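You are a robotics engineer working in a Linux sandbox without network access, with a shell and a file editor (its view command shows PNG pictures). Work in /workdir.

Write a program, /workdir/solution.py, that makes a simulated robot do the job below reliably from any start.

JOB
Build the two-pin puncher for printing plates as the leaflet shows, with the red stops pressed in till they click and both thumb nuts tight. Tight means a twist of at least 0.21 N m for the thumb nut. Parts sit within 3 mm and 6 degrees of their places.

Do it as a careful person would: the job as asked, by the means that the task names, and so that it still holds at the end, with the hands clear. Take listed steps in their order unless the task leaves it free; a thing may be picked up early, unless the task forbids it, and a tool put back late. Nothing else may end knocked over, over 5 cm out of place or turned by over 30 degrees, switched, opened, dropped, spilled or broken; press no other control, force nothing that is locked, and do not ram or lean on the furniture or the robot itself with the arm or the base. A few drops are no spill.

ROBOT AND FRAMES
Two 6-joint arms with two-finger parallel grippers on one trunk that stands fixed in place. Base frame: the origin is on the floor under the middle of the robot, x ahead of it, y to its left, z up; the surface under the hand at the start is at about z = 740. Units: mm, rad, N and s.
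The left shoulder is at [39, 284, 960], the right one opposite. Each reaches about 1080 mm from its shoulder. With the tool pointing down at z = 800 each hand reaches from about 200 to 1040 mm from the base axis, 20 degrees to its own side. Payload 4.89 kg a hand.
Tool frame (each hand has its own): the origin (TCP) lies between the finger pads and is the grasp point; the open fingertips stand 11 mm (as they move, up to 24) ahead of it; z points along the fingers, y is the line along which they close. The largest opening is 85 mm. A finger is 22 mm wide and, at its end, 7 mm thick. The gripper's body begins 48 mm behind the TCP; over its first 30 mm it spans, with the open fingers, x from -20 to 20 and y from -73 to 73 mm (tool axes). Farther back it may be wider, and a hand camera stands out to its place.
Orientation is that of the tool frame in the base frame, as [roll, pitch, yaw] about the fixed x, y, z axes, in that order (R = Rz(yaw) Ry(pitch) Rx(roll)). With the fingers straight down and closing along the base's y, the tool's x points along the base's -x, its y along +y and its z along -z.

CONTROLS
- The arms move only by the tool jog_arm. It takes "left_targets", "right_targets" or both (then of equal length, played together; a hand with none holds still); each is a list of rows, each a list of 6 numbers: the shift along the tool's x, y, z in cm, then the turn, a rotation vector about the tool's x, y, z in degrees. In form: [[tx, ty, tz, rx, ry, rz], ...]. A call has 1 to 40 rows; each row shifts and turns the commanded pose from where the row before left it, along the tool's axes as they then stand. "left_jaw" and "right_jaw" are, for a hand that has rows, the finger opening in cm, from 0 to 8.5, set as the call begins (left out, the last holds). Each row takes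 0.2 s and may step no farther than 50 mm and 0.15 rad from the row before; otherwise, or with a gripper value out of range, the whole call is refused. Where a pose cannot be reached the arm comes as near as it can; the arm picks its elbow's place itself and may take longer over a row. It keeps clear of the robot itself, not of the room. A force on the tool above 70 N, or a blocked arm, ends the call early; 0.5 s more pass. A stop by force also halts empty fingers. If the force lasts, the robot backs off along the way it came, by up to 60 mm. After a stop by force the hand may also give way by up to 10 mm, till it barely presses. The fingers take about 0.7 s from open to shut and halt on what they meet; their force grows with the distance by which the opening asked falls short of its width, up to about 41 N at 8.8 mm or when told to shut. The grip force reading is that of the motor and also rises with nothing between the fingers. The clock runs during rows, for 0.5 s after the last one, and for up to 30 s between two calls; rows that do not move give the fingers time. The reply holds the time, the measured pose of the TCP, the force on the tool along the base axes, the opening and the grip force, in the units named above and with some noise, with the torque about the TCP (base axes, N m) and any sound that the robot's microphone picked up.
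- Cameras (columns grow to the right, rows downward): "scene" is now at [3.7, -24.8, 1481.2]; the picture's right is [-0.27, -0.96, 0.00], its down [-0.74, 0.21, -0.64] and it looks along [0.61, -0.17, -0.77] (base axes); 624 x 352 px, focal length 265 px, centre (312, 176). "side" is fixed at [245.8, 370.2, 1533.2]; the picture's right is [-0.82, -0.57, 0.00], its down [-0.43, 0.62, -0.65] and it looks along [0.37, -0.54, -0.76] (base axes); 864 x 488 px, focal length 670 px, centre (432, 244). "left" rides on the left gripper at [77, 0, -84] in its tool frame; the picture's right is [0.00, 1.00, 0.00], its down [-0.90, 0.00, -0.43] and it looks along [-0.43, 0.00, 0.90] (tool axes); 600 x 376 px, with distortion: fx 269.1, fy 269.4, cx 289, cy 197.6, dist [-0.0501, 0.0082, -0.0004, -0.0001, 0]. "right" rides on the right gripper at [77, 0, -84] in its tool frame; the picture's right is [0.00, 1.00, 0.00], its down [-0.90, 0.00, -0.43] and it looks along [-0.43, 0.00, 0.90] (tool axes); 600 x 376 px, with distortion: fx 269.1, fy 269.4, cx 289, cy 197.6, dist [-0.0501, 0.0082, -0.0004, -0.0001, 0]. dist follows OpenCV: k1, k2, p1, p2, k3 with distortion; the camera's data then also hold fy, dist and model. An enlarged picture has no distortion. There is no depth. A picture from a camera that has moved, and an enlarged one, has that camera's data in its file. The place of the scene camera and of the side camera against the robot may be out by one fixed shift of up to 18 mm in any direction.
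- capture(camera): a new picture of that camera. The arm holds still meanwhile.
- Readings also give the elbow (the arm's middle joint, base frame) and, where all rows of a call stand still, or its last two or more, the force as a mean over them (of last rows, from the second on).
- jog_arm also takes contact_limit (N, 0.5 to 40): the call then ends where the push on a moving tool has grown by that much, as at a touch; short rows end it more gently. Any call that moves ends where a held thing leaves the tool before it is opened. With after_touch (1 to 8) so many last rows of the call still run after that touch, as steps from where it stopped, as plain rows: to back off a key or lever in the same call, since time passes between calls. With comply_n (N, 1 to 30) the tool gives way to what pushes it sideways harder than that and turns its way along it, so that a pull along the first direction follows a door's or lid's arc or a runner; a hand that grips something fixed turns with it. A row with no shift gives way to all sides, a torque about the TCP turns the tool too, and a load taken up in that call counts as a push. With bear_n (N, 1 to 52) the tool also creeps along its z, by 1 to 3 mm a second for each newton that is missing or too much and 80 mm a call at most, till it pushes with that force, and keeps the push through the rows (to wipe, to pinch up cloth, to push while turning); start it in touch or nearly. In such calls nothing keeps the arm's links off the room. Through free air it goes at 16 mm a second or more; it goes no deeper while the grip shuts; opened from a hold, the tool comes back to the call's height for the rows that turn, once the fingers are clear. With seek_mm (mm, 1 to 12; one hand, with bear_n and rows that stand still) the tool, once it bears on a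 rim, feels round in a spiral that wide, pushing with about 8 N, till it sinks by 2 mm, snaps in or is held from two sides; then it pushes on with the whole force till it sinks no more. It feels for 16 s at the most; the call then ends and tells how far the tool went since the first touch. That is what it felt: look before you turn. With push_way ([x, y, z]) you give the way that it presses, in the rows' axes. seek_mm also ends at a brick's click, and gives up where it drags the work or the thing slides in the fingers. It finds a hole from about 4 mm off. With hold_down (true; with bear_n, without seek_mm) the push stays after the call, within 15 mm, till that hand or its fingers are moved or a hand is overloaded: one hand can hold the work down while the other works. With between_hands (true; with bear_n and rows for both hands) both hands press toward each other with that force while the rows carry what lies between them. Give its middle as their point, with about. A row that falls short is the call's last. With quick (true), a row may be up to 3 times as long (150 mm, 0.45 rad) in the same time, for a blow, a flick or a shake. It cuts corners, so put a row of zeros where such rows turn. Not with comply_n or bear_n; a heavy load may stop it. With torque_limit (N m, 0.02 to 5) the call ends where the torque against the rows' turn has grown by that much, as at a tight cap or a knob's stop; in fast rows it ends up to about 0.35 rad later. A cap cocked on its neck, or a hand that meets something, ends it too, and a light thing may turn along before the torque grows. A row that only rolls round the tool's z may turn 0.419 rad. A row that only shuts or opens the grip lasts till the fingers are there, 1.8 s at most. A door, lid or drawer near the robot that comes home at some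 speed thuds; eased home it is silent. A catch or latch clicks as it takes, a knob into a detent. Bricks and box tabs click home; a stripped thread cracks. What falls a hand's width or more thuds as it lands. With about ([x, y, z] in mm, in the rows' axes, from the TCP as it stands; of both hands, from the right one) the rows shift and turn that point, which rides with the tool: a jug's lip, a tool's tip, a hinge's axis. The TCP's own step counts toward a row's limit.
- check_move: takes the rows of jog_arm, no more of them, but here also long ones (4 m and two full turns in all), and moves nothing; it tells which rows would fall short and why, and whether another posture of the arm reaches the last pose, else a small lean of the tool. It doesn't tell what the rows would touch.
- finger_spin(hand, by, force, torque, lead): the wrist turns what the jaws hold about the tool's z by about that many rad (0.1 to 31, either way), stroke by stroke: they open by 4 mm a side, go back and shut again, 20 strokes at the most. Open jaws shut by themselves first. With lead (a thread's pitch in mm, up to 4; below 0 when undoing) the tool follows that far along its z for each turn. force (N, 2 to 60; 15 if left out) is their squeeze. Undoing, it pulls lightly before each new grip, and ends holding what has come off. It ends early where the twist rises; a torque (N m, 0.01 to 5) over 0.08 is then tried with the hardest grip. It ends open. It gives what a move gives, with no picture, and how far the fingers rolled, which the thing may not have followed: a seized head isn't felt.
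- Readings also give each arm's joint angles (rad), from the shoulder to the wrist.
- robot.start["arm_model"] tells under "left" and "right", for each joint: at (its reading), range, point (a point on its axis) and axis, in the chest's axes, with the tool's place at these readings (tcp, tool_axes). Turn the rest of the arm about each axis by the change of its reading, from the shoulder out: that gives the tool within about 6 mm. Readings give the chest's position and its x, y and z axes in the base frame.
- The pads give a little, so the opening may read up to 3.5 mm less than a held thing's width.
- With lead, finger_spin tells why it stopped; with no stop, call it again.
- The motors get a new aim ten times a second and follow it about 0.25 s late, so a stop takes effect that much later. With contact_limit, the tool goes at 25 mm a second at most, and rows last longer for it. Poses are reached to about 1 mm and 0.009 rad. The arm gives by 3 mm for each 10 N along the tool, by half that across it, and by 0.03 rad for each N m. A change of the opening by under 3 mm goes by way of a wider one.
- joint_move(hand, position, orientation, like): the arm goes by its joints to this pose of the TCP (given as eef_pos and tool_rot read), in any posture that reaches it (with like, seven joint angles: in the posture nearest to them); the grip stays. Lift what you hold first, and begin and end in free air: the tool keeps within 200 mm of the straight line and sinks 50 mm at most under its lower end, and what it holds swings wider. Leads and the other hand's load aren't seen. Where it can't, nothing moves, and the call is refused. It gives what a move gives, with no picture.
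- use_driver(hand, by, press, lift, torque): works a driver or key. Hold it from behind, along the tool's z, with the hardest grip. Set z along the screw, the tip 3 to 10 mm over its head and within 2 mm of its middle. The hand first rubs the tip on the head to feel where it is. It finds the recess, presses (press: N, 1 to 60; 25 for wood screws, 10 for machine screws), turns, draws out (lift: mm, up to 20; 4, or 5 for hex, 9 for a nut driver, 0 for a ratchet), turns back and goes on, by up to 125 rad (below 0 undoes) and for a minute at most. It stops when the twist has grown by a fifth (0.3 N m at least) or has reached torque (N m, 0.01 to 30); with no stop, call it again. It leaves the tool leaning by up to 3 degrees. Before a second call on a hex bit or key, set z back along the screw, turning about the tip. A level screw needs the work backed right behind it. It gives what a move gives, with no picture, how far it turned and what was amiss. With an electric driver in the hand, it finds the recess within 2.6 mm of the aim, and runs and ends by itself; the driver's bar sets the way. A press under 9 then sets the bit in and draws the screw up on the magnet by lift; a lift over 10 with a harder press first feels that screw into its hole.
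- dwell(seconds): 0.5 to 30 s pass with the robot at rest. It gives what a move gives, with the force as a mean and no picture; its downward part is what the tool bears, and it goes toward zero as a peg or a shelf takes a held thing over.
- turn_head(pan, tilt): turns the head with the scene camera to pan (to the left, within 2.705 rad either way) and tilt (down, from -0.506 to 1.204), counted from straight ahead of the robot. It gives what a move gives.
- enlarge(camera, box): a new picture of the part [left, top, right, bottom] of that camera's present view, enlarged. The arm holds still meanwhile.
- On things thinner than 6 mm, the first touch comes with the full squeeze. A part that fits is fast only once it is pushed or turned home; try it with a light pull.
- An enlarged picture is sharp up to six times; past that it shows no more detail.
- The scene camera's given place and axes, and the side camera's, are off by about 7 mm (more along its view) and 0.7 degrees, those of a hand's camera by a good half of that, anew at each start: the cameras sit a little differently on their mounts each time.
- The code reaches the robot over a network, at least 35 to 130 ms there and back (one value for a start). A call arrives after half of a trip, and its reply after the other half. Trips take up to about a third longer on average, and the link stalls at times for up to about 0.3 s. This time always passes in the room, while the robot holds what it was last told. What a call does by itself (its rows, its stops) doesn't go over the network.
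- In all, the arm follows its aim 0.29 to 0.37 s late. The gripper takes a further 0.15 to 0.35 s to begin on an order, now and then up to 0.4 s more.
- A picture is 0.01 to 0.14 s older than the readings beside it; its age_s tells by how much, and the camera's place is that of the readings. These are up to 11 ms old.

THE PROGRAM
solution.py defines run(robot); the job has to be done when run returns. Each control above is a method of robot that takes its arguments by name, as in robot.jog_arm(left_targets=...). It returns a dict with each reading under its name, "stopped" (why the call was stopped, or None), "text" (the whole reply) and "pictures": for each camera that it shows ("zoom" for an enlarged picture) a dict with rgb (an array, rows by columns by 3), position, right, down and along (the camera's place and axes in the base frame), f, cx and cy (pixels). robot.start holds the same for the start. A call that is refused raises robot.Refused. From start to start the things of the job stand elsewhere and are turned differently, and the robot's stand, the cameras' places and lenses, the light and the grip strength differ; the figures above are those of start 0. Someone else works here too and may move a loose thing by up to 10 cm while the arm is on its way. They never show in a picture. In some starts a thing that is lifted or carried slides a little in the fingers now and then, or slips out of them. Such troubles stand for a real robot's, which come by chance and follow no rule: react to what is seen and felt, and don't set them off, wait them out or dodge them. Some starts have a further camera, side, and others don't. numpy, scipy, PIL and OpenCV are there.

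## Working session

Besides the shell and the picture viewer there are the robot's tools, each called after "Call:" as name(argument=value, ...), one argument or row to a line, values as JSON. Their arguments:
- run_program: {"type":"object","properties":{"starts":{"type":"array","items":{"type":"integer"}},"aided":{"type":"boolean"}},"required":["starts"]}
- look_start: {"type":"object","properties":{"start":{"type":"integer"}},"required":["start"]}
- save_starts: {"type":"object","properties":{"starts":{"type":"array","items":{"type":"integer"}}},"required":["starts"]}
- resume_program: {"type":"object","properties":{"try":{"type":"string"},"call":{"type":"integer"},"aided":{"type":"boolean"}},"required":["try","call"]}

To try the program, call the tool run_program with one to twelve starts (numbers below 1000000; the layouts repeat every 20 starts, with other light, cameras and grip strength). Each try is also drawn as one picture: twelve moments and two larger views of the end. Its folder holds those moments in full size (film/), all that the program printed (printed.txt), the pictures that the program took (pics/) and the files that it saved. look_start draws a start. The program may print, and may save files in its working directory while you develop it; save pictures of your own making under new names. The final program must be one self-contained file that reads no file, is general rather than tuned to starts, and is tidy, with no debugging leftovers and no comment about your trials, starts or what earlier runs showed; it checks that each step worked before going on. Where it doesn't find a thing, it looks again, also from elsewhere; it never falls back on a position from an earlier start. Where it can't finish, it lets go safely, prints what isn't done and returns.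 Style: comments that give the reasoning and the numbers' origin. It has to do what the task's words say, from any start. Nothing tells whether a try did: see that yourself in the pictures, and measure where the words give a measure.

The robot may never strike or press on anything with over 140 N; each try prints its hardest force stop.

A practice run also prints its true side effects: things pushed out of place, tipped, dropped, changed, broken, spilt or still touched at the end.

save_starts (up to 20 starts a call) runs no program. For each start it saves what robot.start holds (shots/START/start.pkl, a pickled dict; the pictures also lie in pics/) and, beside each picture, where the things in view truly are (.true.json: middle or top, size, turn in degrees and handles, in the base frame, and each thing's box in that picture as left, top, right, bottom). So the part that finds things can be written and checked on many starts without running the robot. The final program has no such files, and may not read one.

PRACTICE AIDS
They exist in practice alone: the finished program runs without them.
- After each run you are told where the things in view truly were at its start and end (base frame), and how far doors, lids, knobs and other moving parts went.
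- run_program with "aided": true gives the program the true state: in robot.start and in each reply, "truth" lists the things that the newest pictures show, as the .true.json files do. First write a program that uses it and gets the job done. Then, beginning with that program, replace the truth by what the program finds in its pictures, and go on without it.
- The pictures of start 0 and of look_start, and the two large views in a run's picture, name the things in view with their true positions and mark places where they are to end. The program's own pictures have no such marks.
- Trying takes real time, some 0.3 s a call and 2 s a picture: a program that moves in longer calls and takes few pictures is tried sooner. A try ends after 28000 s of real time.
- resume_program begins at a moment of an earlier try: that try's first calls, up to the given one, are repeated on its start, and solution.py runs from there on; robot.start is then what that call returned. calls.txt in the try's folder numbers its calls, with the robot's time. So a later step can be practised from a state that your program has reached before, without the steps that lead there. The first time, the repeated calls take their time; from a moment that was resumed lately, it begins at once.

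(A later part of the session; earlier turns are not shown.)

```bash
cd /workdir; cat src/60_bench.py
```

```text
# ------------------------------------------------- the bench and its survey

@dataclass(eq=False)
class Part:
    kind: Kind
    pose: np.ndarray
    proud: float = 0.0  # how far a mounted stop or nut has yet to be pressed or screwed down


class Bench:
    """What is known of the table, and how the hands get about over it."""

    HIGH = TABLE + 335  # the fingertips clear the leaflets by 50 mm

    def __init__(self, robot):
        self.hands = [Hand(robot, side) for side in ('left', 'right')]
        self.room = self.base = self.block = None
        self.others = None  # masks of what the first survey showed besides the parts
        self.loose = []
        self.built = []  # the mounted parts, with their poses in the base's frame
        self.askew = 0.0  # turns all close looks, so that a second search sees things anew

    def body(self, but=None):
        return body_of(BASE) + [(part.kind.shape, part.pose) for part in self.built if part is not but]

    def solids(self, but=None):
        solids = [(shape, self.base @ T) for shape, T in self.body(but)]
        solids += [(part.kind.shape, part.pose) for part in self.loose if part is not but]
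        return solids if self.block is None else solids + [(BLOCK, self.block)]

    def wanted(self, kind):
        return len(kind.seats) - sum(part.kind is kind for part in self.built)

    def missing(self, kind):
        return self.wanted(kind) - sum(part.kind is kind for part in self.loose)

    # Getting about

    def parking(self, hand):
        """Out at the hand's own side, where the other has the whole table to itself."""
        return hand_down((340, 640 * hand.outward, self.HIGH))

    def parked(self, hand):
        return flat_distance(hand.aim, self.parking(hand)) < 20

    def park(self, hand):
        if not self.parked(hand):
            self.travel(hand, self.parking(hand), 85)

    def use(self, hand):
        self.park(self.hands[hand is self.hands[0]])

    def route(self, hand, goal, opening, ground, bulge):
        """Poses that follow the ground to above the goal, in an arc that wide, and their cost.

        A held part is kept low and, where that is no great way round, over bare
        table: there a fall does no harm.
        """
        way = (goal - hand.aim)[:3, 3] * (1, 1, 0)
        path = [hand.aim] + hand.between(hand.aim, goal, 20 / (1 + 2 * abs(bulge) / max(norm(way), 1)))
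        arc = bulge * np.sin(np.linspace(0, np.pi, len(path)))
        path = [shifted(T, aside * np.cross(EZ, unit(way))) for T, aside in zip(path, arc)]
        held = [apply(T, hand.load.hull() if hand.load else [(0, 0, 0)]) for T in path]
        lifts = []
        for T, load in zip(path, held):
            points = np.vstack([*outreach(hand, T, opening), load])
            lifts.append((ground[self.room.cells(points)] - points[:, 2]).max() + (14 if hand.load else 25))
        straight = np.array([T[2, 3] for T in path])
        # Be up in good time before a thing, and stay up till past it.
        z = maximum_filter1d(straight + lifts, 3 if hand.load else 5)
        floor = slice(None, None, len(path) - 1 if hand.load else 1)
        z[floor] = np.maximum(z, straight)[floor]
        index = np.arange(len(z))
        z = (z - 30 * abs(index - index[:, None])).max(1)
        path = [shifted(T, up * EZ) for T, up in zip(path, z - straight)]
        if min(map(hand.spare_reach, path)) < min(5, hand.spare_reach(hand.aim) - 1):
            return np.inf, path
        cost = len(path) + abs(np.diff(np.r_[straight[0], z, straight[-1]])).sum() / 20
        if hand.load:
            cost += sum((load[:, 2].min() + up - TABLE) / 25 + (ground[self.room.cells(load)].max() > TABLE)
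                        for load, up in zip(held, z - straight))
            return cost, path
        return cost, path[:-1:2] + path[-1:]

    def best_route(self, hand, goal, opening):
        """The cheapest route that is clear and that the arm can follow; None if there is none."""
        far = flat_distance(hand.aim, goal)
        bulges = [b for b in (0, 30, -30, 60, -60, 100, -100, 160, -160) if abs(b) <= far / 2]
        # A narrow margin is for when the wide one would call for a great climb.
        routes = []
        for margin, penalty in ((20, 0), (10, 40), (5, 100)):
            if any(cost < penalty + far / 20 for cost, _ in routes):
                break
            ground = self.room.ground(self.solids(), margin)
            for bulge in bulges:
                cost, path = self.route(hand, goal, max(opening or 0, hand.opening), ground, bulge)
                routes.append((cost + penalty, path))
        for cost, path in sorted(routes, key=lambda route: route[0])[:5]:
            if cost < np.inf and hand.can_go(*path, goal):
                note('  route', round(cost), [round(T[2, 3] - TABLE) for T in path] if hand.load else '')
                return path
        return None

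    def travel(self, hand, goal, opening=None, path=None):
        """Go to a pose with the fingers at that opening; till the table is mapped, high over everything."""
        if self.room is None:
            path = [shifted(T, max(0, self.HIGH - T[2, 3]) * EZ) for T in (hand.aim, goal)]
        path = path or self.best_route(hand, goal, opening)
        if path is None:
            raise Trouble(f'the {hand.side} hand has no way to {np.round(goal[:3, 3])}')
        if (opening or 0) > hand.opening + 5 and path[0][2, 3] > hand.aim[2, 3] + 1:
            hand.go(path[0])  # out from between things, before the fingers spread
        hand.go(*path, goal, step=25 if hand.load else 45, jaw=opening)

    def vantage(self, hand, point, turn=0.0, lean=0.0, offset=(0, -50, 280)):
        """Go where the camera has the point at `offset` in its own axes; false if it can't.

        What is out of reach or blocked gives way to a leaning look: outward at a
        far point, back at one that is close to the shoulder.
        """
        self.use(hand)
        other = self.hands[hand is self.hands[0]]
        eased = 0.5 if norm((point - hand.shoulder)[:2]) > 500 else -0.6
        for ease in np.linspace(0, 1, 5):
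            yaw = hand.heading(hand_down(point)) + (turn + self.askew) * (1 - ease)
            T = hand_down(point, yaw, lean + (eased - lean) * ease)
            T = shifted(T, point - apply(T @ hand.mount, offset))
            if (hand.spare_reach(T) > 15 and flat_distance(T, other.aim) > 300
                    and not crowding(outreach(hand, T, 85), self.room, self.solids(), 20)
                    and (path := self.best_route(hand, T, 85))):
                self.travel(hand, T, 85, path)
                return True
        return False

    def nearest_hands(self, point):
        return sorted(self.hands, key=lambda hand: norm(point - hand.shoulder) - 1e3 * hand.calibrated)

    def base_hand(self):
        return self.nearest_hands(self.base[:3, 3])[0]

    def two_views(self, point, radius):
        """Close pictures of a spot from the left and from the right, some 45 degrees apart."""
        far = np.clip(180 + radius, 215, 300)
        for hand in self.nearest_hands(point):
            looks = ((-0.9, -0.2, (-35, -10, far)), (0.9, 0, (40, 0, far)))
            views = [hand.look(point, radius + 40) for look in looks if self.vantage(hand, point, *look)]
            if len(views) == 2:
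                return views
        return None

    # Finding the base

    def survey(self):
        """Pictures of the whole table from above, each spot in two or more of them."""
        for hand, rows in zip(self.hands, ((500, 250, 0), (-500, -250))):
            self.use(hand)
            hand.survey = []
            for i, y in enumerate(rows):
                for x in (350, 520, 690, 860)[::(1, -1)[i % 2]]:
                    # Leaning the camera forward makes up for what the arm can't reach.
                    tried = (hand_down((x - 300 * lean, y, self.HIGH), 0, lean) for lean in np.arange(0, 1, 0.05))
                    goal = next(T for T in tried if hand.spare_reach(T) > 15)
                    hand.go(goal, jaw=85) if hand.survey else self.travel(hand, goal, 85)
                    # The part of the picture that looks nearly straight down, twice enlarged.
                    hand.survey.append(hand.enlarge(np.tile(hand.middle, 2) + (-150, -158, 150, 30)))

    def views(self):
        return [view for hand in self.hands for view in hand.survey]

    def map_room(self):
        self.room = Room(self.views(), self.solids())

    def find_base(self):
        found = sweep(self.views(), BASE, AREA)
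        if not found:
            raise Trouble('the base is not to be seen')
        self.base = found[0]

    def calibrate_cameras(self):
        """Learn each hand camera's place from views of the bare base, the nearer arm first."""
        middle, known = apply(self.base, (0, 0, 20)), False
        for hand in self.nearest_hands(middle):
            # Yaws and leans far apart, and the base in different parts of the picture.
            looks = ((0, -0.3, (0, 0, 300)), (-1.5, 0, (60, 0, 280)), (0.4, 0.25, (-70, 0, 300)),
                     (1.5, 0, (50, -30, 270)), (1.3, -0.3, (-60, 0, 330)))
            views = [hand.look(apply(self.base, BASE.shape.corners))
                     for look in looks if self.vantage(hand, middle, *look)]
            if len(views) < 3:
                continue
            mount, base, miss = calibrate(views, hand.mount, body_of(BASE), self.base, known)
            note('CAL', hand.side, len(views), base[:3, 3], np.degrees(yaw_of(base)), miss, (inv(stated_mount()) @ mount)[:3, 3])
            if not miss < 0.5:
                raise Trouble(f"the {hand.side} camera's views of the base disagree by {miss:.1f} mm")
            hand.mount, hand.calibrated, self.base, known = mount, True, base, True
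            for view in hand.survey:
                view.place(mount)

    def follow_base(self, hand):
        """The base lies loose: look where it was, then up to 10 cm away and turned, then where it seems to be."""
        T, near, far = self.base, (5, [0]), (110, np.radians(range(-45, 46, 3)))
        for search, turns in (near, far, near, far, near):
            if search == 5 and not self.vantage(hand, apply(T, (0, 0, 20))):
                break
            view = hand.look(apply(T, BASE.shape.corners), 8 + search)
            T, share = max((fit(view, self.body(), T @ upright((0, 0, 0), turn), ON_TABLE, search) for turn in turns),
                           key=lambda found: found[1])
            moved = norm(apply(T, NUT.seats) - apply(self.base, NUT.seats)).max()
            note('BASE', T[:3, 3] - self.base[:3, 3], 'moved', round(moved, 2), round(share, 2))
            if search == 5 and share > 0.5:
                if moved > 1.2:  # less than that is the one picture's own error
                    self.base = T
                return
        raise Trouble('the base is not where it was')

    # Checking what is built

    def offset_of(self, part, views):
        """How far a mounted part is seen from where it should be; infinite if it isn't seen there."""
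        seat, cover = shifted(self.base @ part.pose, part.proud * EZ), self.solids(part)
        T, share = fit_edges(views, lambda view, S: view.edges(body_of(part.kind), S, cover),
                             seat, SLIDE, 4 if len(views) == 1 else 0, 2)
        note('PLACED', part.kind.name, (inv(seat) @ T)[:3, 3], round(share, 2))
        return (T - seat)[:3, 3] if share > 0.5 else np.full(3, np.inf)

    def confirm(self, part):
        """Look at a mounted part from two sides, and strike it off if it isn't in its seat."""
        shape = part.kind.shape
        views = self.two_views(apply(self.base @ part.pose, shape.waist), shape.radius)
        if views and norm(self.offset_of(part, views)) > 3:
            self.built.remove(part)
        return part in self.built

    def check_built(self):
        """A knock may have thrown out any part that is neither fastened nor under another."""
        for part in list(self.built):
            core = apply(self.base @ part.pose, part.kind.shape.core)
            covered = any(shape.hides(apply(inv(T), core), apply(inv(T), 1e5 * EZ)).any()
                          for shape, T in self.solids(part))
            if not covered and (part.proud or part.kind not in (STOP, NUT)):
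                self.confirm(part)

    # Finding the loose parts

    def find_standing(self):
        """Find the parts that stand as at the start; after a mishap only those that haven't moved count."""
        before, self.loose = self.loose, []
        for kind in SEARCH_ORDER:
            for T in sweep(self.views(), kind, AREA, self.solids()) if self.wanted(kind) else []:
                same = any(part.kind is kind and norm((part.pose - T)[:3, 3]) < 4 and tilt_of(part.pose) < 0.1
                           for part in before)
                if self.missing(kind) and (same or self.others is None):
                    self.loose.append(Part(kind, T))
        stops = [part.pose[:3, 3] for part in self.loose if part.kind is STOP]
        if self.block is None and len(stops) == 2:
            T = upright((*np.mean(stops, 0)[:2], TABLE), np.arctan2(*(stops[0] - stops[1])[1::-1]))
            self.block = best_of(self.views(), BLOCK, [T @ pose(x * EX) for x in (0, -40, 40)])
        self.map_room()
        self.others = self.others or self.room.large_things()

    def find_stray(self, kind, near):
        """Look closely at the likeliest spots for a part that has fallen or been moved."""
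        standing = [apply(T, kind.shape.waist) for T in sweep(self.views(), kind, AREA, self.solids())]
        fallen = strays(self.views(), kind, self.solids(), self.others)
        fallen.sort(key=lambda spot: norm(spot[:2] - near[:2]) / 1e3 - spot[3])
        note('STRAYS', kind.name, np.round(standing).tolist(), [np.round(s, 2).tolist() for s in fallen[:4]])
        # It may also have dropped straight into a seat, where it would hardly show.
        seated = apply(self.base, self.free_seats(kind)) + kind.shape.waist
        spots = []
        for spot in [*standing[:2], *(spot[:3] for spot in fallen[:4]), *seated]:
            if all(norm(spot[:2] - other[:2]) > 10 for other in spots):
                spots.append(spot)
        return any(self.examine(kind, spot) for spot in spots)

    def examine(self, kind, spot):
        """Book a part of this kind as it lies near a spot; false if there is none."""
        solids, radius = self.solids(), kind.shape.radius
        views = self.two_views(spot, radius + 20)
        # It lies on the table or on something that stands within its own reach.
        top = max([kind.foot] + [shape.highest(T) for shape, T in solids
                                 if shape.distance(apply(inv(T), [(*spot[:2], T[2, 3] + 5)]))[0] < radius + 20])
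        T = views and posture(views, kind, spot, np.arange(TABLE, min(top, TABLE + 85) + 6, 10), solids)
        note('EXAMINE', kind.name, spot, None if T is None else (np.round(apply(T, kind.shape.height / 2 * EZ), 1), round(np.degrees(tilt_of(T)))), sorted([d[:4] for d in DBG])[-1:]); DBG.clear()
        if T is None:
            return False
        for seat in self.free_seats(kind):
            off = inv(self.base @ pose(seat)) @ T
            square = not kind.shape.boxes or min(abs(wrap(yaw_of(off) - turn)) for turn in kind.turns) < 0.04
            if square and tilt_of(off) < 0.1 and norm(off[:2, 3]) < 2 and abs(off[2, 3]) < kind.proud + 2.5:
                self.built.append(Part(kind, pose(seat), max(off[2, 3], 0.1) if kind.proud else 0))
                return True
        self.loose.append(Part(kind, T))
        return True

    def free_seats(self, kind):
        return [seat for seat in kind.seats if not any(np.allclose(seat, part.pose[:3, 3]) for part in self.built)]

    def find_strays(self, near):
        for kind in SEARCH_ORDER:
            while self.missing(kind) and self.find_stray(kind, near):
                self.map_room()

    def take_stock(self, near):
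        """Find out where everything is, at the start or after a mishap `near` a point."""
        self.survey()
        if self.others is None:
            self.find_base()
            self.map_room()
            self.calibrate_cameras()
        else:
            self.map_room()
            self.follow_base(self.base_hand())
        self.find_standing()
        note('TRUTH', list({(t['name'], tuple(t['centre']), t['tilt']) for v in TRUTHS[-20:] for t in v if t.get('tilt')})); TRUTHS.clear()
        # The fallen parts come first, as one of them may hide a mounted one.
        self.find_strays(near)
        count = len(self.built)
        self.check_built()
        if len(self.built) < count:
            self.find_strays(near)
        note('FOUND', [(p.kind.name, *np.round(p.pose[:2, 3]).astype(int).tolist()) for p in self.loose])
```

```bash
cd /workdir; cat src/65_holds.py; sed -n 1,170p src/70_job.py
```

```text
# ------------------------------------------------------- ways to hold a part

class Way(NamedTuple):
    """A way to take a part, and what is then done with it."""
    cost: float
    holds: list         # poses of the tool in the part's frame, any of which will do
    width: float
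    lean: float = None  # the hand's as it puts the part on the table; None if it goes to its seat


def hold_at(point, yaw, lean, width, beyond=0.0):
    """The tool's pose with the fingertips so far beyond a point."""
    return hand_down(point, yaw, lean) @ pose((beyond - tip_lead(width)) * EZ)


def off_floor(kind, T, hold, width, by):
    """The hold moved up till the fingertips' corners are `by` mm over what the part at T rests on."""
    short = kind.shape.lowest(T) + by - tip_height(T @ hold, width)
    return inv(T) @ shifted(T @ hold, max(short, 0) * EZ)


def standing_hold(kind, yaw, lean=0.0):
    return off_floor(kind, np.eye(4), hold_at((0, 0, 0), yaw, lean, kind.width), kind.width, kind.tips)


def upright_ways(kind, T):
    """Ways to take a part as it stands; the plate also off its middle, in case something stands beside it."""
    asides = (0, 15, -15, 30, -30) if kind is PLATE else (0,)
    for lean, yaw, aside in itertools.product(np.radians((0, 8, 16, 24)), kind.yaws, asides):
        holds = [off_floor(kind, T, pose(aside * EX) @ standing_hold(kind, yaw + turn, lean), kind.width, 2)
                 for turn in kind.turns]
        yield Way(200 * lean + 8 * abs(aside), holds, kind.width)
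        if not aside:  # a last resort, where only the other hand reaches the seat
            yield Way(5000 + 200 * lean, holds[::3], kind.width, lean)


def low_hold(kind, T, point, width, yaw, lean, end_lean, floor):
    """With the fingertips past the point, and `floor` mm off the floor when the hand has turned to `end_lean`."""
    hold = off_floor(kind, T, inv(T) @ hold_at(point, yaw, lean, width, 8), width, 2)
    return off_floor(kind, hand_down((0, 0, 0), 0, end_lean) @ inv(hold), hold, width, floor)


def turning_ways(kind, T):
    """Ways to turn a fallen part toward upright.

    The gripper clears the table when it leans between -65 and 35 degrees, so one
    carry can turn a part by a quarter: a lying one onto its foot, one that is
    upside down onto its side.
    """
    waist, tilt, top_end = apply(T, kind.shape.waist), tilt_of(T), np.arctan2(T[1, 2], T[0, 2])
    if tilt < np.radians(100):
        # Fingertips 4 mm lower than usual leave it 2 mm short of its seat at most.
        holds = [low_hold(kind, T, waist, kind.width, top_end, -2 * tilt / 3, tilt / 3, max(2, kind.tips - 4))]
        yield Way(0, holds, kind.width)
        if kind not in (STOP, PIN):  # these would topple on the table
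            yield Way(250, holds, kind.width, tilt / 3)
    elif tilt > np.radians(160):
        # A stop's head is so small that it has to be let go 3 mm over the table.
        lean = np.radians(30)
        holds = [low_hold(kind, T, waist, kind.width, top_end + turn, lean, -2 * lean, -3) for turn in kind.turns]
        yield Way(0, holds, kind.width, -2 * lean)


def shifting_ways(kind, T):
    """Ways to move a part to a bare spot as it lies, when the fingers have no room for more.

    Next to a wall they have to close along it, and off the part's middle. One
    that lies askew to them is then turned square by the squeeze.
    """
    shape, top_end = kind.shape, np.arctan2(T[1, 2], T[0, 2])
    points = apply(T, np.vstack(shape.hulls))
    for angle in range(0, 180, 180 if shape.boxes else 15):
        ahead, across, _ = upright((0, 0, 0), top_end + np.radians(angle))[:3, :3].T
        middle, width = apply(T, shape.waist), kind.width
        if angle:
            spread = (points - middle) @ across
            middle, width = middle + across * (spread.max() + spread.min()) / 2, np.ptp(spread)
        # The fingertips come further out as they close, so allow for the least width that it may turn to.
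        least = min(width, kind.width) if angle % 90 else width
        for aside in (0, 6, -6):
            holds = [low_hold(kind, T, middle + aside * ahead, least, top_end + np.radians(yaw), 0, 0, 2)
                     for yaw in (angle, angle + 180)]
            yield Way(330 + 100 * bool(angle) + 100 * bool(angle % 90) + 10 * abs(aside), holds, width, 0)


def ways_to_hold(kind, T):
    """The ways to get on with a part at T, the most direct first. The plate is taken square however it leans."""
    standing = tilt_of(T) < np.radians(25) or kind is PLATE
    yield from upright_ways(kind, T) if standing else turning_ways(kind, T)
    if not (standing and kind.shape.boxes):
        yield from shifting_ways(kind, T)


def either_way(kind, T):
    """The poses that a part may be taken to have: some that lie can be stood on either end."""
    return [T, kind.shape.flipped(T)] if kind in EITHER_END_UP and tilt_of(T) > np.radians(80) else [T]


# ------------------------------------------------------------------ the job

class Move(NamedTuple):
    hand: Hand
    part: Part
    start: np.ndarray  # the part's pose now
    way: Way
    hold: np.ndarray = None
    target: np.ndarray = None


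class Job(Bench):
    """Choosing, carrying and fastening the parts, and getting over mishaps."""

    def __init__(self, robot):
        super().__init__(robot)
        self.mishaps = (Trouble, robot.Refused, np.linalg.LinAlgError)
        self.tried = []   # tool poses that have failed since the last part was mounted
        self.detours = 0  # how often a part has been put on the table since then
        self.last_spot = AREA.mean(0)

    # Planning. A cost of 250 is that of a detour by way of the table, 600 that of a graze.

    def awkwardness(self, hand, T, width, solids, headroom):
        """What it costs to have the tool at T: a tight spot, a twisted wrist, a stretched arm."""
        spare = min(hand.spare_reach(T), hand.spare_reach(shifted(T, headroom * EZ)))
        slices = outreach(hand, T, width + 14)
        if spare < 10 or slices[FINGER_SLICES:, :, 2].min() < TABLE + 12:
            return np.inf
        failures = sum(norm((T - S)[:3, 3]) < 6 and norm(turn_between(T, S)) < 0.5 for S in self.tried)
        return (crowding(slices, self.room, solids, 10) + 150 * failures
                + 3 * hand.twist(T) ** 2 + max(0, 80 - spare) / 6)

    def reluctance(self, hand):
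        return 200 * (not hand.calibrated) + 5 * self.parked(hand)

    def bare_spots(self, hand, part):
        """Places on the table with room for a part, not far from it and from the base."""
        spots = grid(range(400, 900, 40), range(-600, 601, 40), [TABLE])
        bare = self.room.ground(self.solids(part), 0) <= TABLE
        room = self.room.distances(bare)[self.room.cells(spots)] - part.kind.shape.radius
        costs = (norm(spots - part.pose[:3, 3]) + 2 * norm(spots - self.base[:3, 3])) / 10 - np.minimum(room, 80)
        return [spots[i] for i in np.argsort(costs)
                if room[i] > 15 and hand.spare_reach(hand_down(spots[i])) > 60][:10]

    def best_target(self, move):
        """The seat, or the place on the table, to which a move had best lead, and its cost."""
        hand, kind, solids = move.hand, move.part.kind, self.solids(move.part)
        if move.way.lean is None:
            targets = [self.base @ upright(seat, turn) for seat in self.free_seats(kind) for turn in kind.turns]
        else:
            targets = [kind.shape.resting(hand_down(spot, yaw, move.way.lean) @ inv(move.hold), spot)
                       for spot in self.bare_spots(hand, move.part) for yaw in np.radians(range(0, 360, 30))]

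        def cost(T):
            # Judged from 4 mm up, as the fingertips end close over the floor whichever way they come.
            now = self.awkwardness(hand, shifted(T @ move.hold, 4 * EZ), move.way.width, solids, kind.rise + 40)
            if now == np.inf or not 25 < np.degrees(tilt_of(T)) < 100:
                return now
            # A part that is left lying has to be righted from there, by the hand that is nearest to the base.
            return now + min(self.awkwardness(self.base_hand(), S @ next(turning_ways(kind, S)).holds[0],
                                              kind.width, solids, 75) for S in either_way(kind, T))

        return min(((cost(T), T) for T in targets), key=lambda found: found[0], default=(np.inf, None))

    def best_hold(self, move):
        solids = self.solids(move.part)
        return min(((self.awkwardness(move.hand, move.start @ hold, move.way.width, solids, 75), hold)
                    for hold in move.way.holds), key=lambda found: found[0])

    def plan(self, kind):
        """The cheapest move for a part of this kind; only the one in the lead is worked out further."""
        parts = [part for part in self.loose if part.kind is kind]
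        if not parts:
            raise Trouble(f'no loose {kind.name} is to be seen')
        # One that has fallen comes first, as it may lie in the other's way.
        parts = [part for part in parts if abs(part.pose[2, 3] - kind.foot) > 2] or parts
        queue = [(way.cost * (1 + self.detours) + self.reluctance(hand), Move(hand, part, start, way))
                 for part in parts for start in either_way(kind, part.pose)
                 for way in ways_to_hold(kind, start) for hand in self.hands]
        while queue := sorted((entry for entry in queue if entry[0] < np.inf), key=lambda entry: entry[0]):
            cost, move = queue.pop(0)
            if move.hold is None:
                more, hold = self.best_hold(move)
                queue.append((cost + more, move._replace(hold=hold)))
            elif move.target is None:
                more, target = self.best_target(move)
                queue.append((cost + more, move._replace(target=target)))
            else:
                self.use(move.hand)
                ends = [T @ move.hold for T in (move.start, move.target)]
                blocked = [T for T in ends if not move.hand.can_go(shifted(T, 50 * EZ), shifted(T, 4 * EZ))]
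                if not blocked:
                    note(f'===== {kind.name} {move.hand.side} cost {cost:.0f} lean {np.degrees(tilt_of(ends[0] @ pose(rotvec=np.pi * EX))):.0f} way {move.way.cost:.0f} {move.way.lean} w{move.way.width:.0f} twists', np.array([move.hand.twist(T) for T in ends]), move.start[:3, 3], move.target[:3, 3], 'spare', [round(move.hand.spare_reach(T)) for T in ends])
                    return move
                note('BLOCKED', kind.name, move.hand.side, [T[:3, 3] for T in blocked])
                self.tried += blocked
        raise Trouble(f'no hand reaches the {kind.name} and its place')

    # Taking a part

    def pick(self, move):
        hand, kind, width = move.hand, move.part.kind, move.way.width
        shape, body, cover = kind.shape, body_of(kind), self.solids(move.part)
        grip = move.start @ move.hold
        # Where the hand may graze something, the guarded part of its way begins higher.
        overs = shape.highest(move.start) + 12 - tip_height(grip, width) + np.arange(0, 60, 10)
        over = min(overs, key=lambda up: crowding(outreach(hand, shifted(grip, (up - 8) * EZ), width + 14),
                                                  self.room, cover, 0))
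        self.travel(hand, shifted(grip, over * EZ), width + 14)
        # This last look also shows whether someone has moved it meanwhile.
        view = hand.look(apply(move.start, shape.corners), 12)
        has_yaw = shape.boxes or 0.4 < tilt_of(move.start) < 2.7
        T, share = fit(view, body, move.start, ON_TABLE if has_yaw else SLIDE_FLAT, 8, cover)
        note('LOOK', T[:3, 3] - move.start[:3, 3], round(np.degrees(norm(turn_between(T, move.start))), 1), round(share, 2))
        if share < 0.45:
            raise Trouble(f'the {kind.name} is not where it was seen')
        grip = T @ move.hold
        hand.settle(shifted(grip, (over - 8) * EZ))
        if hand.feel(grip, 4, step=2):
            if hand.tcp[2, 3] > grip[2, 3] + 3:
                raise Trouble(f'the fingers met something at the {kind.name}')
            hand.rise(2, step=1)  # that was only the floor
        hand.set_jaw(0)
        # The pads give, so the opening reads up to 3.5 mm small. To be shifted, a part may sit anyhow.
        if not (4 if move.way.lean == 0 else width - 4) < hand.opening < width + 2:
            raise Trouble(f'the fingers shut to {hand.opening:.1f} mm on the {kind.name}')
        # While the part still rests, its height is known, and one picture fixes it well.
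        view = hand.look(apply(T, shape.corners), 10)
        held, share = fit(view, body, T, ON_TABLE if shape.boxes else SLIDE_FLAT, 3, cover)
        hand.load = Load(kind, hand.opening, view, held, cover)
        note('GRIP', held[:3, 3] - T[:3, 3], hand.load.grip[:3, 3], round(share, 2))
        self.loose.remove(move.part)
        hand.rise(12, step=4)

    # Putting it down

    def lower(self, hand, target, rise, force=4):
        """Bring the held part over a pose, and slowly down from `rise`; true if it touched anything."""
        load = hand.load
        self.travel(hand, shifted(target @ inv(load.grip), (rise + 12) * EZ))
        load.follow(hand.look(apply(hand.tcp @ load.grip, load.kind.shape.corners), 10))
        goal = target @ inv(load.grip)
        hand.settle(shifted(goal, (rise + 3) * EZ))
        hand.heard = ''
        return hand.feel(shifted(goal, -5 * EZ), force)

    def insert(self, hand, target):
        """Lower the held part into its seat, feeling round for it if it lands on the rim."""
        load, kind = hand.load, hand.load.kind

        def deep():
            # A part on the rim stays at least 4.3 mm short; a stop's click is the surer sign.
            note('DEPTH', apply(inv(target), apply(hand.tcp @ load.grip, kind.shape.corners[::2]).mean(0)), hand.heard)
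            return (hand.tcp @ load.grip)[2, 3] - target[2, 3] < kind.proud + 2.8

        for spiral in (3, 6):
            if not self.lower(hand, target, kind.rise, 8 if kind is STOP else 4) and not hand.clicked:
                break
            for _ in range(2):
                if hand.clicked if kind is STOP else deep():
                    return
                hand.seek(10, spiral)
            if deep():
                return
            hand.rise(kind.rise + 12, step=4)
        raise Trouble(f'the {kind.name} does not go into its seat')
```

```bash
cd /workdir; sed -n 171,330p src/70_job.py; cat release.py build.sh
```

```text
    def release(self, hand):
        load, hand.load = hand.load, None
        top = load.kind.shape.highest(hand.tcp @ load.grip)
        hand.set_jaw(load.width + 10)
        hand.rise(top + 8 - tip_height(hand.tcp, load.width))

    def let_go(self, hand, width):
        """After a mishap: put back what is still held, or else set it down on the spot."""
        if hand.load:
            try:
                self.lower(hand, hand.load.origin, hand.load.kind.rise)
            except self.mishaps:
                if hand.load:
                    hand.feel(shifted(hand.aim, (TABLE - hand.aim[2, 3]) * EZ), 4, step=3)
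        hand.load = None
        hand.set_jaw(width + 10)
        hand.rise(45, step=10)

    def carry(self, move):
        hand, kind = move.hand, move.part.kind
        try:
            self.pick(move)
            if move.way.lean is None:
                self.insert(hand, move.target)
            else:
                self.lower(hand, move.target, 0)
            self.release(hand)
        except self.mishaps as mishap:
            note('MISHAP', mishap)
            self.tried += [T @ move.hold for T in (move.start, move.target)]
            self.loose = [part for part in self.loose if part is not move.part]
            self.last_spot = hand.tcp[:2, 3]
            self.let_go(hand, move.way.width)
            raise
        self.last_spot = move.target[:2, 3]
        if move.way.lean is None:
            self.book(hand, Part(kind, inv(self.base) @ move.target, 0 if kind is STOP and hand.clicked else kind.proud))
        else:
            self.detours += 1
            if not self.examine(kind, apply(move.target, kind.shape.waist)) or self.detours > 5:
                raise Trouble(f'the {kind.name} does not come to lie as it should')

    def book(self, hand, part):
        """Count a part as mounted, if it is seen in its seat on the base as that now lies."""
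        self.built.append(part)
        view = hand.look(apply(self.base @ part.pose, part.kind.shape.corners), 12)
        self.follow_base(hand)
        if norm(self.offset_of(part, [view])) > 3 and not self.confirm(part):
            raise Trouble(f'the {part.kind.name} is not in its seat')
        self.tried, self.detours = [], 0

    # Fastening

    def stance(self, part, hold, width, stroke):
        """The hand, and its pose, for working on a mounted part in clockwise strokes of that angle."""
        solids = self.solids(part)

        def grip(turn):
            return self.base @ part.pose @ upright((0, 0, 0), turn) @ hold

        def cost(hand, turn):
            return 4 * self.reluctance(hand) + sum(self.awkwardness(hand, grip(turn - by), width, solids, 30)
                                                   for by in np.linspace(0, stroke, 6))

        hand, turn = min(itertools.product(self.hands, part.kind.turns), key=lambda way: cost(*way))
        note('FASTEN', part.kind.name, hand.side, round(min(1e9, cost(hand, turn))))
        self.use(hand)
        self.tried.append(grip(turn))
        return hand, grip(turn)

    def press(self, stop):
        """Push a stop home with the shut fingertips. With no click even at 20 N it was home already."""
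        hand, touch = self.stance(stop, hold_at(STOP.shape.height * EZ, 0, 0, 0), 0, 0)
        self.travel(hand, shifted(touch, 15 * EZ), 0)
        hand.settle(shifted(touch, 5 * EZ))
        hand.heard = ''
        there = hand.feel(shifted(touch, -4 * EZ), 4) and hand.tcp[2, 3] < touch[2, 3] + 3.5
        for force in (12, 20):
            if there and not hand.clicked:
                hand.jog(hand.STILL * 8, bear_n=force)
                hand.aim, hand.doubt = hand.tcp, 4.0
        hand.rise(20)
        if not there:
            self.built.remove(stop)
            raise Trouble('the red stop is not in its hole')
        stop.proud, self.tried = 0, []
        self.follow_base(hand)

    def tighten(self, nut):
        """Spin a nut down till the twist reaches 0.3 N m, safely over the 0.21 asked, and it is seen on the plate."""
        hand, grip = self.stance(nut, standing_hold(NUT, 0), NUT.width, 2.7)
        tight = False
        for _ in range(6):
            self.travel(hand, shifted(grip, 28 * EZ), NUT.width + 10)
            offset = self.offset_of(nut, [hand.look(apply(self.base @ nut.pose, NUT.shape.corners), 16)])
            if norm(offset) > 4:
                self.built.remove(nut)
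                raise Trouble('the thumb nut is not on its stud')
            height = np.clip(nut.proud + offset[2], 0, 8)
            if tight and height < 1.5:
                nut.proud, self.tried = 0, []
                return self.follow_base(hand)
            hand.settle(shifted(grip, height * EZ))
            stopped = hand.call('finger_spin', hand=hand.side, by=31, force=30, torque=0.3, lead=PITCH)
            tight = 'rose to the torque' in (stopped or '')
            nut.proud = max(0.1, height - PITCH * abs(hand.reply['fingers rolled']) / (2 * np.pi))
            hand.aim, hand.doubt = hand.tcp, 1.0
            note('SPIN', (inv(grip) @ hand.tcp)[:3, 3], hand.reply['fingers rolled'], stopped)
            hand.rise(25)
        raise Trouble('the thumb nut does not tighten')

    # The whole

    def undone(self):
        """What is left to do, in the leaflet's order, each as its name and the step that does it."""
        for kind in LEAFLET_ORDER:
            for part in self.built:
                if part.kind is kind and part.proud:
                    yield f'fasten a {kind.name}', partial(self.tighten if kind is NUT else self.press, part)
            for _ in range(self.wanted(kind)):
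                yield f'mount a {kind.name}', lambda kind=kind: self.carry(self.plan(kind))

    def work(self):
        """Work till all is done, or till six tries in a row have got no further."""
        failures, furthest = 0, 0
        while failures < 6:
            try:
                self.take_stock(self.last_spot)
                for _, step in iter(lambda: next(self.undone(), None), None):
                    step()
                    if len(self.built) > furthest:
                        failures, furthest = 0, len(self.built)
                return
            except self.mishaps as mishap:
                print(f'Looking again: {mishap}')
                note('TROUBLE', mishap)
                failures += 1
                self.askew = 0.5 * np.sin(2 * failures)

    def finish(self):
        for hand in self.hands:
            try:
                self.park(hand)
            except self.mishaps as mishap:
                print(f'The {hand.side} hand stays where it is: {mishap}')
        left = [name for name, _ in self.undone()]
        print('Not done: ' + ', '.join(left) if left else 'The puncher is built.')


def run(robot):
    job = Job(robot)
    job.work()
    job.finish()
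# python3 release.py: solution.py without the debug lines
import glob,re,py_compile
s=''.join(open(f).read() for f in sorted(glob.glob('/workdir/src/*.py')) if 'debug' not in f)
s='\n'.join(l for l in s.split('\n') if not re.match(r'\s*(note\(|trace\(|trace_view\(|DBG\.)',l))
s=re.sub(r'\n+(?=\n# ---)','\n\n',s)
s=re.sub(r'(?<=[^\n])\n\n(?=(def |class |@))','\n\n\n',s)
s=re.sub(r'\n{4,}','\n\n\n',s).rstrip()+'\n'
open('/workdir/solution.py','w').write(s); py_compile.compile('/workdir/solution.py',doraise=True)
print(len(s.split('\n')),'lines; longest',max(map(len,s.split('\n'))),'; leftovers',re.findall(r'\b(?:note|trace|DBG|TRUTHS|pickle)\b',s))
#!/bin/sh
# ./build.sh [extra file]: the whole program, plus an experiment that may replace run()
cd /workdir
cat src/*.py "$@" > solution.py
python3 -m py_compile solution.py
```

Call:
run_program(
  starts=[8,24,33,36],
  aided=true,
)

```text
start 8: the program ran to its end; ended at 3156 s after 1362 calls; force stops 0; side effects: none; picture: runs/026_start8/film.png
truly, at the start (base frame, mm): punch base middle [720.0, 60.0, 770.0], turned -90.0 degrees; guide plate middle [869.0, 9.0, 746.0], turned -89.0 degrees; punch die middle [628.0, 27.0, 750.0], turned 117.0 degrees; spacer middle [695.0, 256.0, 747.0], turned -157.0 degrees; die spring middle [806.0, 5.0, 752.0], turned -161.0 degrees; punch pin middle [809.0, 71.0, 766.0], turned 97.0 degrees; punch die middle [612.0, 70.0, 750.0], turned -143.0 degrees; spacer middle [847.0, 194.0, 747.0], turned -15.0 degrees; die spring middle [512.0, -36.0, 752.0], turned -20.0 degrees; punch pin middle [801.0, 166.0, 766.0], turned 139.0 degrees; press bar middle [841.0, -222.0, 760.0], turned 120.0 degrees; back stop middle [831.0, 367.0, 780.0], turned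 118.0 degrees; thumb nut middle [757.0, -179.0, 747.0], turned 172.0 degrees; back stop middle [849.0, 332.0, 780.0], turned 118.0 degrees; thumb nut middle [590.0, -21.0, 747.0], turned 55.0 degrees; brown box lid flap middle [570.0, -449.0, 741.0], turned to 0.0 degrees (shut 90.0, open 0.0)
truly, at the end (base frame, mm): punch base middle [720.0, 60.0, 770.0], turned -90.0 degrees; guide plate middle [721.0, 60.0, 781.0], turned -90.0 degrees; punch die middle [708.0, 10.0, 760.0], turned 74.0 degrees; spacer middle [737.0, 155.0, 767.0], turned -172.0 degrees; die spring middle [707.0, 10.0, 796.0], turned -140.0 degrees; punch pin middle [709.0, 110.0, 803.0], turned -101.0 degrees; punch die middle [708.0, 110.0, 760.0], turned -160.0 degrees; spacer middle [737.0, -35.0, 767.0], turned -44.0 degrees; die spring middle [708.0, 110.0, 796.0], turned -6.0 degrees; punch pin middle [708.0, 10.0, 803.0], turned 16.0 degrees; press bar middle [708.0, 60.0, 840.0], turned 90.0 degrees; back stop middle [734.0, 82.0, 763.0], turned 103.0 degrees; thumb nut middle [737.0, 155.0, 795.0], turned 52.0 degrees; back stop middle [734.0, 38.0, 763.0], turned 159.0 degrees; thumb nut middle [737.0, -35.0, 795.0], turned 17.0 degrees; brown box left back ear middle [451.0, -654.0, 741.0], turned to 0.0 degrees (shut 90.0, open 0.0)
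truly, parts that move: brown box lid flap turns from 90 (shut) to 0 (open) degrees: 0 at the start, 0 to 0 on the way, 0 at the end; brown box left back ear turns from 90 (shut) to 0 (open) degrees: 0 at the start, 0 to 0 on the way, 0 at the end; brown box left lid wing turns from 90 (shut) to 0 (open) degrees: 0 at the start, 0 to 0 on the way, 0 at the end; brown box lid turns from 90 (shut) to 0 (open) degrees: 0 at the start, 0 to 0 on the way, 0 at the end; brown box right lid wing turns from 90 (shut) to 0 (open) degrees: 0 at the start, 0 to 0 on the way, 0 at the end
Looking again: dropped die
Looking again: dropped die
Looking again: dropped red stop
Looking again: dropped red stop
Looking again: dropped guide plate
Looking again: dropped thumb nut
Looking again: dropped spring
Looking again: dropped pin
The puncher is built.

start 24: the program ran to its end; ended at 2359 s after 1118 calls; force stops 0; side effects: none; picture: runs/026_start24/film.png
truly, at the start (base frame, mm): punch base middle [445.0, -433.0, 770.0], turned 168.0 degrees; guide plate middle [513.0, -91.0, 746.0], turned -61.0 degrees; punch die middle [547.0, 155.0, 750.0], turned -16.0 degrees; spacer middle [640.0, -188.0, 747.0], turned -61.0 degrees; die spring middle [696.0, -309.0, 752.0], turned 166.0 degrees; punch pin middle [639.0, 56.0, 766.0], turned -61.0 degrees; punch die middle [811.0, 143.0, 750.0], turned -94.0 degrees; spacer middle [389.0, 169.0, 747.0], turned -43.0 degrees; die spring middle [633.0, -103.0, 752.0], turned -17.0 degrees; punch pin middle [745.0, -101.0, 766.0], turned 37.0 degrees; press bar middle [701.0, -467.0, 760.0], turned -7.0 degrees; back stop middle [707.0, 101.0, 780.0], turned 87.0 degrees; thumb nut middle [435.0, -291.0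, 747.0], turned -7.0 degrees; back stop middle [705.0, 61.0, 780.0], turned 87.0 degrees; thumb nut middle [639.0, -372.0, 747.0], turned 89.0 degrees; pin block middle [704.0, 41.0, 759.0], turned -93.0 degrees
truly, at the end (base frame, mm): punch base middle [445.0, -433.0, 770.0], turned 168.0 degrees; guide plate middle [445.0, -434.0, 781.0], turned 168.0 degrees; punch die middle [399.0, -410.0, 760.0], turned -88.0 degrees; spacer middle [348.0, -429.0, 767.0], turned -102.0 degrees; die spring middle [495.0, -431.0, 796.0], turned 68.0 degrees; punch pin middle [398.0, -411.0, 803.0], turned -101.0 degrees; punch die middle [497.0, -431.0, 760.0], turned 71.0 degrees; spacer middle [534.0, -469.0, 767.0], turned -118.0 degrees; die spring middle [398.0, -410.0, 796.0], turned -59.0 degrees; punch pin middle [496.0, -432.0, 803.0], turned -22.0 degrees; press bar middle [447.0, -421.0, 840.0], turned -12.0 degrees; back stop middle [421.0, -442.0, 763.0], turned 16.0 degrees; thumb nut middle [534.0, -469.0, 795.0], turned 72.0 degrees; back stop middle [464.0, -451.0, 763.0], turned 46.0 degrees; thumb nut middle [349.0, -429.0, 795.0], turned 47.0 degrees; bearing keeper middle [580.0, 665.0, 833.0], turned -90.0 degrees
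truly, parts that move: brown box lid flap turns from 90 (shut) to 0 (open) degrees: 0 at the start, 0 to 0 on the way, 0 at the end; brown box right lid wing turns from 90 (shut) to 0 (open) degrees: 0 at the start, 0 to 0 on the way, 0 at the end
Looking again: dropped die
Looking again: dropped spacer
Looking again: dropped thumb nut
Looking again: dropped spring
Looking again: the pin does not go into its seat
Looking again: dropped pin
Looking again: dropped press bar
The puncher is built.

start 33: the program ran to its end; ended at 2652 s after 1093 calls; force stops 0; side effects: none; picture: runs/026_start33/film.png
truly, at the start (base frame, mm): punch base middle [628.0, -201.0, 770.0], turned -104.0 degrees; guide plate middle [770.0, 66.0, 746.0], turned -103.0 degrees; punch die middle [499.0, 44.0, 750.0], turned 100.0 degrees; spacer middle [608.0, 112.0, 747.0], turned 104.0 degrees; die spring middle [430.0, -52.0, 752.0], turned 43.0 degrees; punch pin middle [881.0, 284.0, 766.0], turned 20.0 degrees; punch die middle [584.0, 309.0, 750.0], turned 141.0 degrees; spacer middle [481.0, 209.0, 747.0], turned 92.0 degrees; die spring middle [642.0, 3.0, 752.0], turned 99.0 degrees; punch pin middle [654.0, 275.0, 766.0], turned 34.0 degrees; press bar middle [787.0, -222.0, 760.0], turned -77.0 degrees; back stop middle [788.0, 348.0, 780.0], turned 93.0 degrees; thumb nut middle [419.0, -198.0, 747.0], turned -123.0 degrees; back stop middle [790.0, 308.0, 780.0], turned 93.0 degrees; thumb nut middle [570.0, -15.0, 747.0], turned 170.0 degrees; red roller middle [680.0, 460.0, 767.0], turned 0.0 degrees
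truly, at the end (base frame, mm): punch base middle [628.0, -201.0, 770.0], turned -104.0 degrees; guide plate middle [734.0, -129.0, 746.0], turned -104.0 degrees; punch die middle [628.0, -149.0, 760.0], turned 64.0 degrees; spacer middle [622.0, -297.0, 767.0], turned 46.0 degrees; die spring middle [430.0, -52.0, 752.0], turned 43.0 degrees; punch pin middle [881.0, 284.0, 766.0], turned 20.0 degrees; punch die middle [605.0, -247.0, 760.0], turned 100.0 degrees; spacer middle [667.0, -112.0, 767.0], turned 63.0 degrees; die spring middle [642.0, 3.0, 752.0], turned 99.0 degrees; punch pin middle [654.0, 275.0, 766.0], turned 34.0 degrees; press bar middle [787.0, -222.0, 760.0], turned -77.0 degrees; back stop middle [636.0, -225.0, 763.0], turned 36.0 degrees; thumb nut middle [419.0, -198.0, 747.0], turned -123.0 degrees; back stop middle [647.0, -183.0, 763.0], turned 49.0 degrees; thumb nut middle [570.0, -15.0, 747.0], turned 170.0 degrees; brown box left back ear middle [351.0, -654.0, 741.0], turned to 0.0 degrees (shut 90.0, open 0.0)
truly, parts that move: brown box left lid wing turns from 90 (shut) to 0 (open) degrees: 0 at the start, 0 to 0 on the way, 0 at the end; brown box lid turns from 90 (shut) to 0 (open) degrees: 0 at the start, 0 to 0 on the way, 0 at the end; brown box lid flap turns from 90 (shut) to 0 (open) degrees: 0 at the start, 0 to 0 on the way, 0 at the end; brown box left back ear turns from 90 (shut) to 0 (open) degrees: 0 at the start, 0 to 0 on the way, 0 at the end
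Looking again: the die slipped out of the left hand
Looking again: the die slipped out of the left hand
Looking again: the die is not where it was seen
Looking again: dropped spacer
Looking again: dropped guide plate
Looking again: no loose guide plate is to be seen
Looking again: no loose guide plate is to be seen
Looking again: no loose guide plate is to be seen
Looking again: no loose guide plate is to be seen
Looking again: no loose guide plate is to be seen
Not done: mount a guide plate, mount a thumb nut, mount a thumb nut, mount a spring, mount a spring, mount a pin, mount a pin, mount a press bar

start 36: the program ran to its end; ended at 3594 s after 1659 calls; force stops 0; side effects: none; picture: runs/026_start36/film.png
truly, at the start (base frame, mm): punch base middle [434.0, -172.0, 770.0], turned 25.0 degrees; guide plate middle [679.0, -108.0, 746.0], turned -87.0 degrees; punch die middle [707.0, 61.0, 750.0], turned -68.0 degrees; spacer middle [394.0, 131.0, 747.0], turned 29.0 degrees; die spring middle [569.0, -372.0, 752.0], turned -57.0 degrees; punch pin middle [649.0, 235.0, 766.0], turned 171.0 degrees; punch die middle [616.0, -98.0, 750.0], turned -103.0 degrees; spacer middle [482.0, 189.0, 747.0], turned -10.0 degrees; die spring middle [619.0, -423.0, 752.0], turned -177.0 degrees; punch pin middle [708.0, 119.0, 766.0], turned 83.0 degrees; press bar middle [507.0, -373.0, 760.0], turned -89.0 degrees; back stop middle [779.0, 222.0, 780.0], turned 107.0 degrees; thumb nut middle [510.0, 59.0, 747.0], turned 81.0 degrees; back stop middle [791.0, 183.0, 780.0], turned 107.0 degrees; thumb nut middle [706.0, -293.0, 747.0], turned 78.0 degrees; red roller middle [630.0, 310.0, 767.0], turned 0.0 degrees
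truly, at the end (base frame, mm): punch base middle [434.0, -172.0, 770.0], turned 25.0 degrees; guide plate middle [434.0, -170.0, 781.0], turned 25.0 degrees; punch die middle [484.0, -161.0, 760.0], turned -58.0 degrees; spacer middle [341.0, -197.0, 767.0], turned -6.0 degrees; die spring middle [485.0, -160.0, 796.0], turned 9.0 degrees; punch pin middle [394.0, -204.0, 803.0], turned 137.0 degrees; punch die middle [394.0, -204.0, 760.0], turned -112.0 degrees; spacer middle [513.0, -116.0, 767.0], turned -141.0 degrees; die spring middle [395.0, -204.0, 796.0], turned -150.0 degrees; punch pin middle [485.0, -161.0, 803.0], turned 66.0 degrees; press bar middle [440.0, -183.0, 840.0], turned -155.0 degrees; back stop middle [448.0, -150.0, 763.0], turned 39.0 degrees; thumb nut middle [512.0, -116.0, 795.0], turned -136.0 degrees; back stop middle [408.0, -169.0, 763.0], turned 2.0 degrees; thumb nut middle [341.0, -197.0, 795.0], turned 125.0 degrees; knurled knob middle [553.0, 505.0, 849.0], turned -90.0 degrees
truly, parts that move: brown box left lid wing turns from 90 (shut) to 0 (open) degrees: 0 at the start, 0 to 0 on the way, 0 at the end; brown box lid flap turns from 90 (shut) to 0 (open) degrees: 0 at the start, 0 to 0 on the way, 0 at the end
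Looking again: dropped die
Looking again: dropped die
Looking again: dropped red stop
Looking again: the red stop slipped out of the left hand
Looking again: the spacer is not where it was seen
Looking again: dropped spacer
Looking again: dropped guide plate
Looking again: dropped thumb nut
Looking again: dropped thumb nut
Looking again: dropped spring
Looking again: the pin is not in its seat
Looking again: dropped pin
Looking again: dropped press bar
The puncher is built.
```

```bash
cd /workdir; cat dev/st.sh; grep -v '^  #' runs/026_start33/trace.txt | grep -n -A40 'DROP guide' | cut -c1-330 | head -60
```

```text
#!/bin/sh
# st.sh run_startN [first call] [lines]
python3 /workdir/dev/story.py $1 | grep -v "MISHAP dropped" | sed -E 's/\[\(([-0-9]+), ([0-9.]+), ([0-9.]+), ([0-9]+)\)\]$/\1 \2 \4/' | awk -v a=${2:-0} '{ if (match($0,/#[0-9]+/)) n=substr($0,RSTART+1,RLENGTH-1)+0; if (n>=a) print }' | cut -c1-150 | head -${3:-30}
166:DROP guide plate [-55.  14.  75.]
167-MISHAP dropped guide plate
168-TROUBLE dropped guide plate
169-  route 42 
170-  route 8 
171-  route 41 
172-  route 9 
173-  route 23 
174-BASE [ 0.41 -0.1   0.  ] moved 0.46 0.97
175-TRUTH [('guide plate', (734.0, -129.0, 746.0), 180)]
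176-STRAYS guide plate [[734.0, -129.0, 746.0]] [[734.0, -184.0, 760.0, 1.03], [702.0, -216.0, 750.0, 1.03], [686.0, -192.0, 800.0, 0.95], [738.0, -40.0, 760.0, 1.03]]
177-  route 9 
178-  route 14 
179-EXAMINE guide plate [ 734.23 -129.22  746.5 ] None [(53, np.float64(0.55), np.float32(0.98), 0)]
180-  route 16 
181-  route 14 
182-EXAMINE guide plate [ 734. -184.  760.] None [(49, np.float64(0.55), np.float32(1.0), 0)]
183-  route 15 
184-  route 14 
185-EXAMINE guide plate [ 702. -216.  750.] None [(-263, np.float64(0.39), np.float32(1.0), 0)]
186-  route 17 
187-  route 14 
188-EXAMINE guide plate [ 686. -192.  800.] None [(-141, np.float64(0.49), np.float32(1.0), 3)]
189-  route 16 
190-  route 14 
191-EXAMINE guide plate [738. -40. 760.] None [(-325, np.float64(0.37), np.float32(1.0), 7)]
192-  route 18 
193-  route 14 
194-EXAMINE guide plate [ 629.05 -201.16  781.5 ] None [(-221, np.float64(0.29), np.float32(0.06), 19)]
195-  route 19 
196-  route 18 
197-PLACED die [ 0.33  0.23 -0.25] 0.84
198-  route 20 
199-  route 14 
200-PLACED die [ 0.21 -0.09 -0.01] 0.82
201-  route 15 
202-  route 14 
203-PLACED spacer [0.22 0.57 0.04] 0.74
204-  route 18 
205-  route 14 
206-PLACED spacer [ 0.25 -0.44  0.43] 0.75
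```

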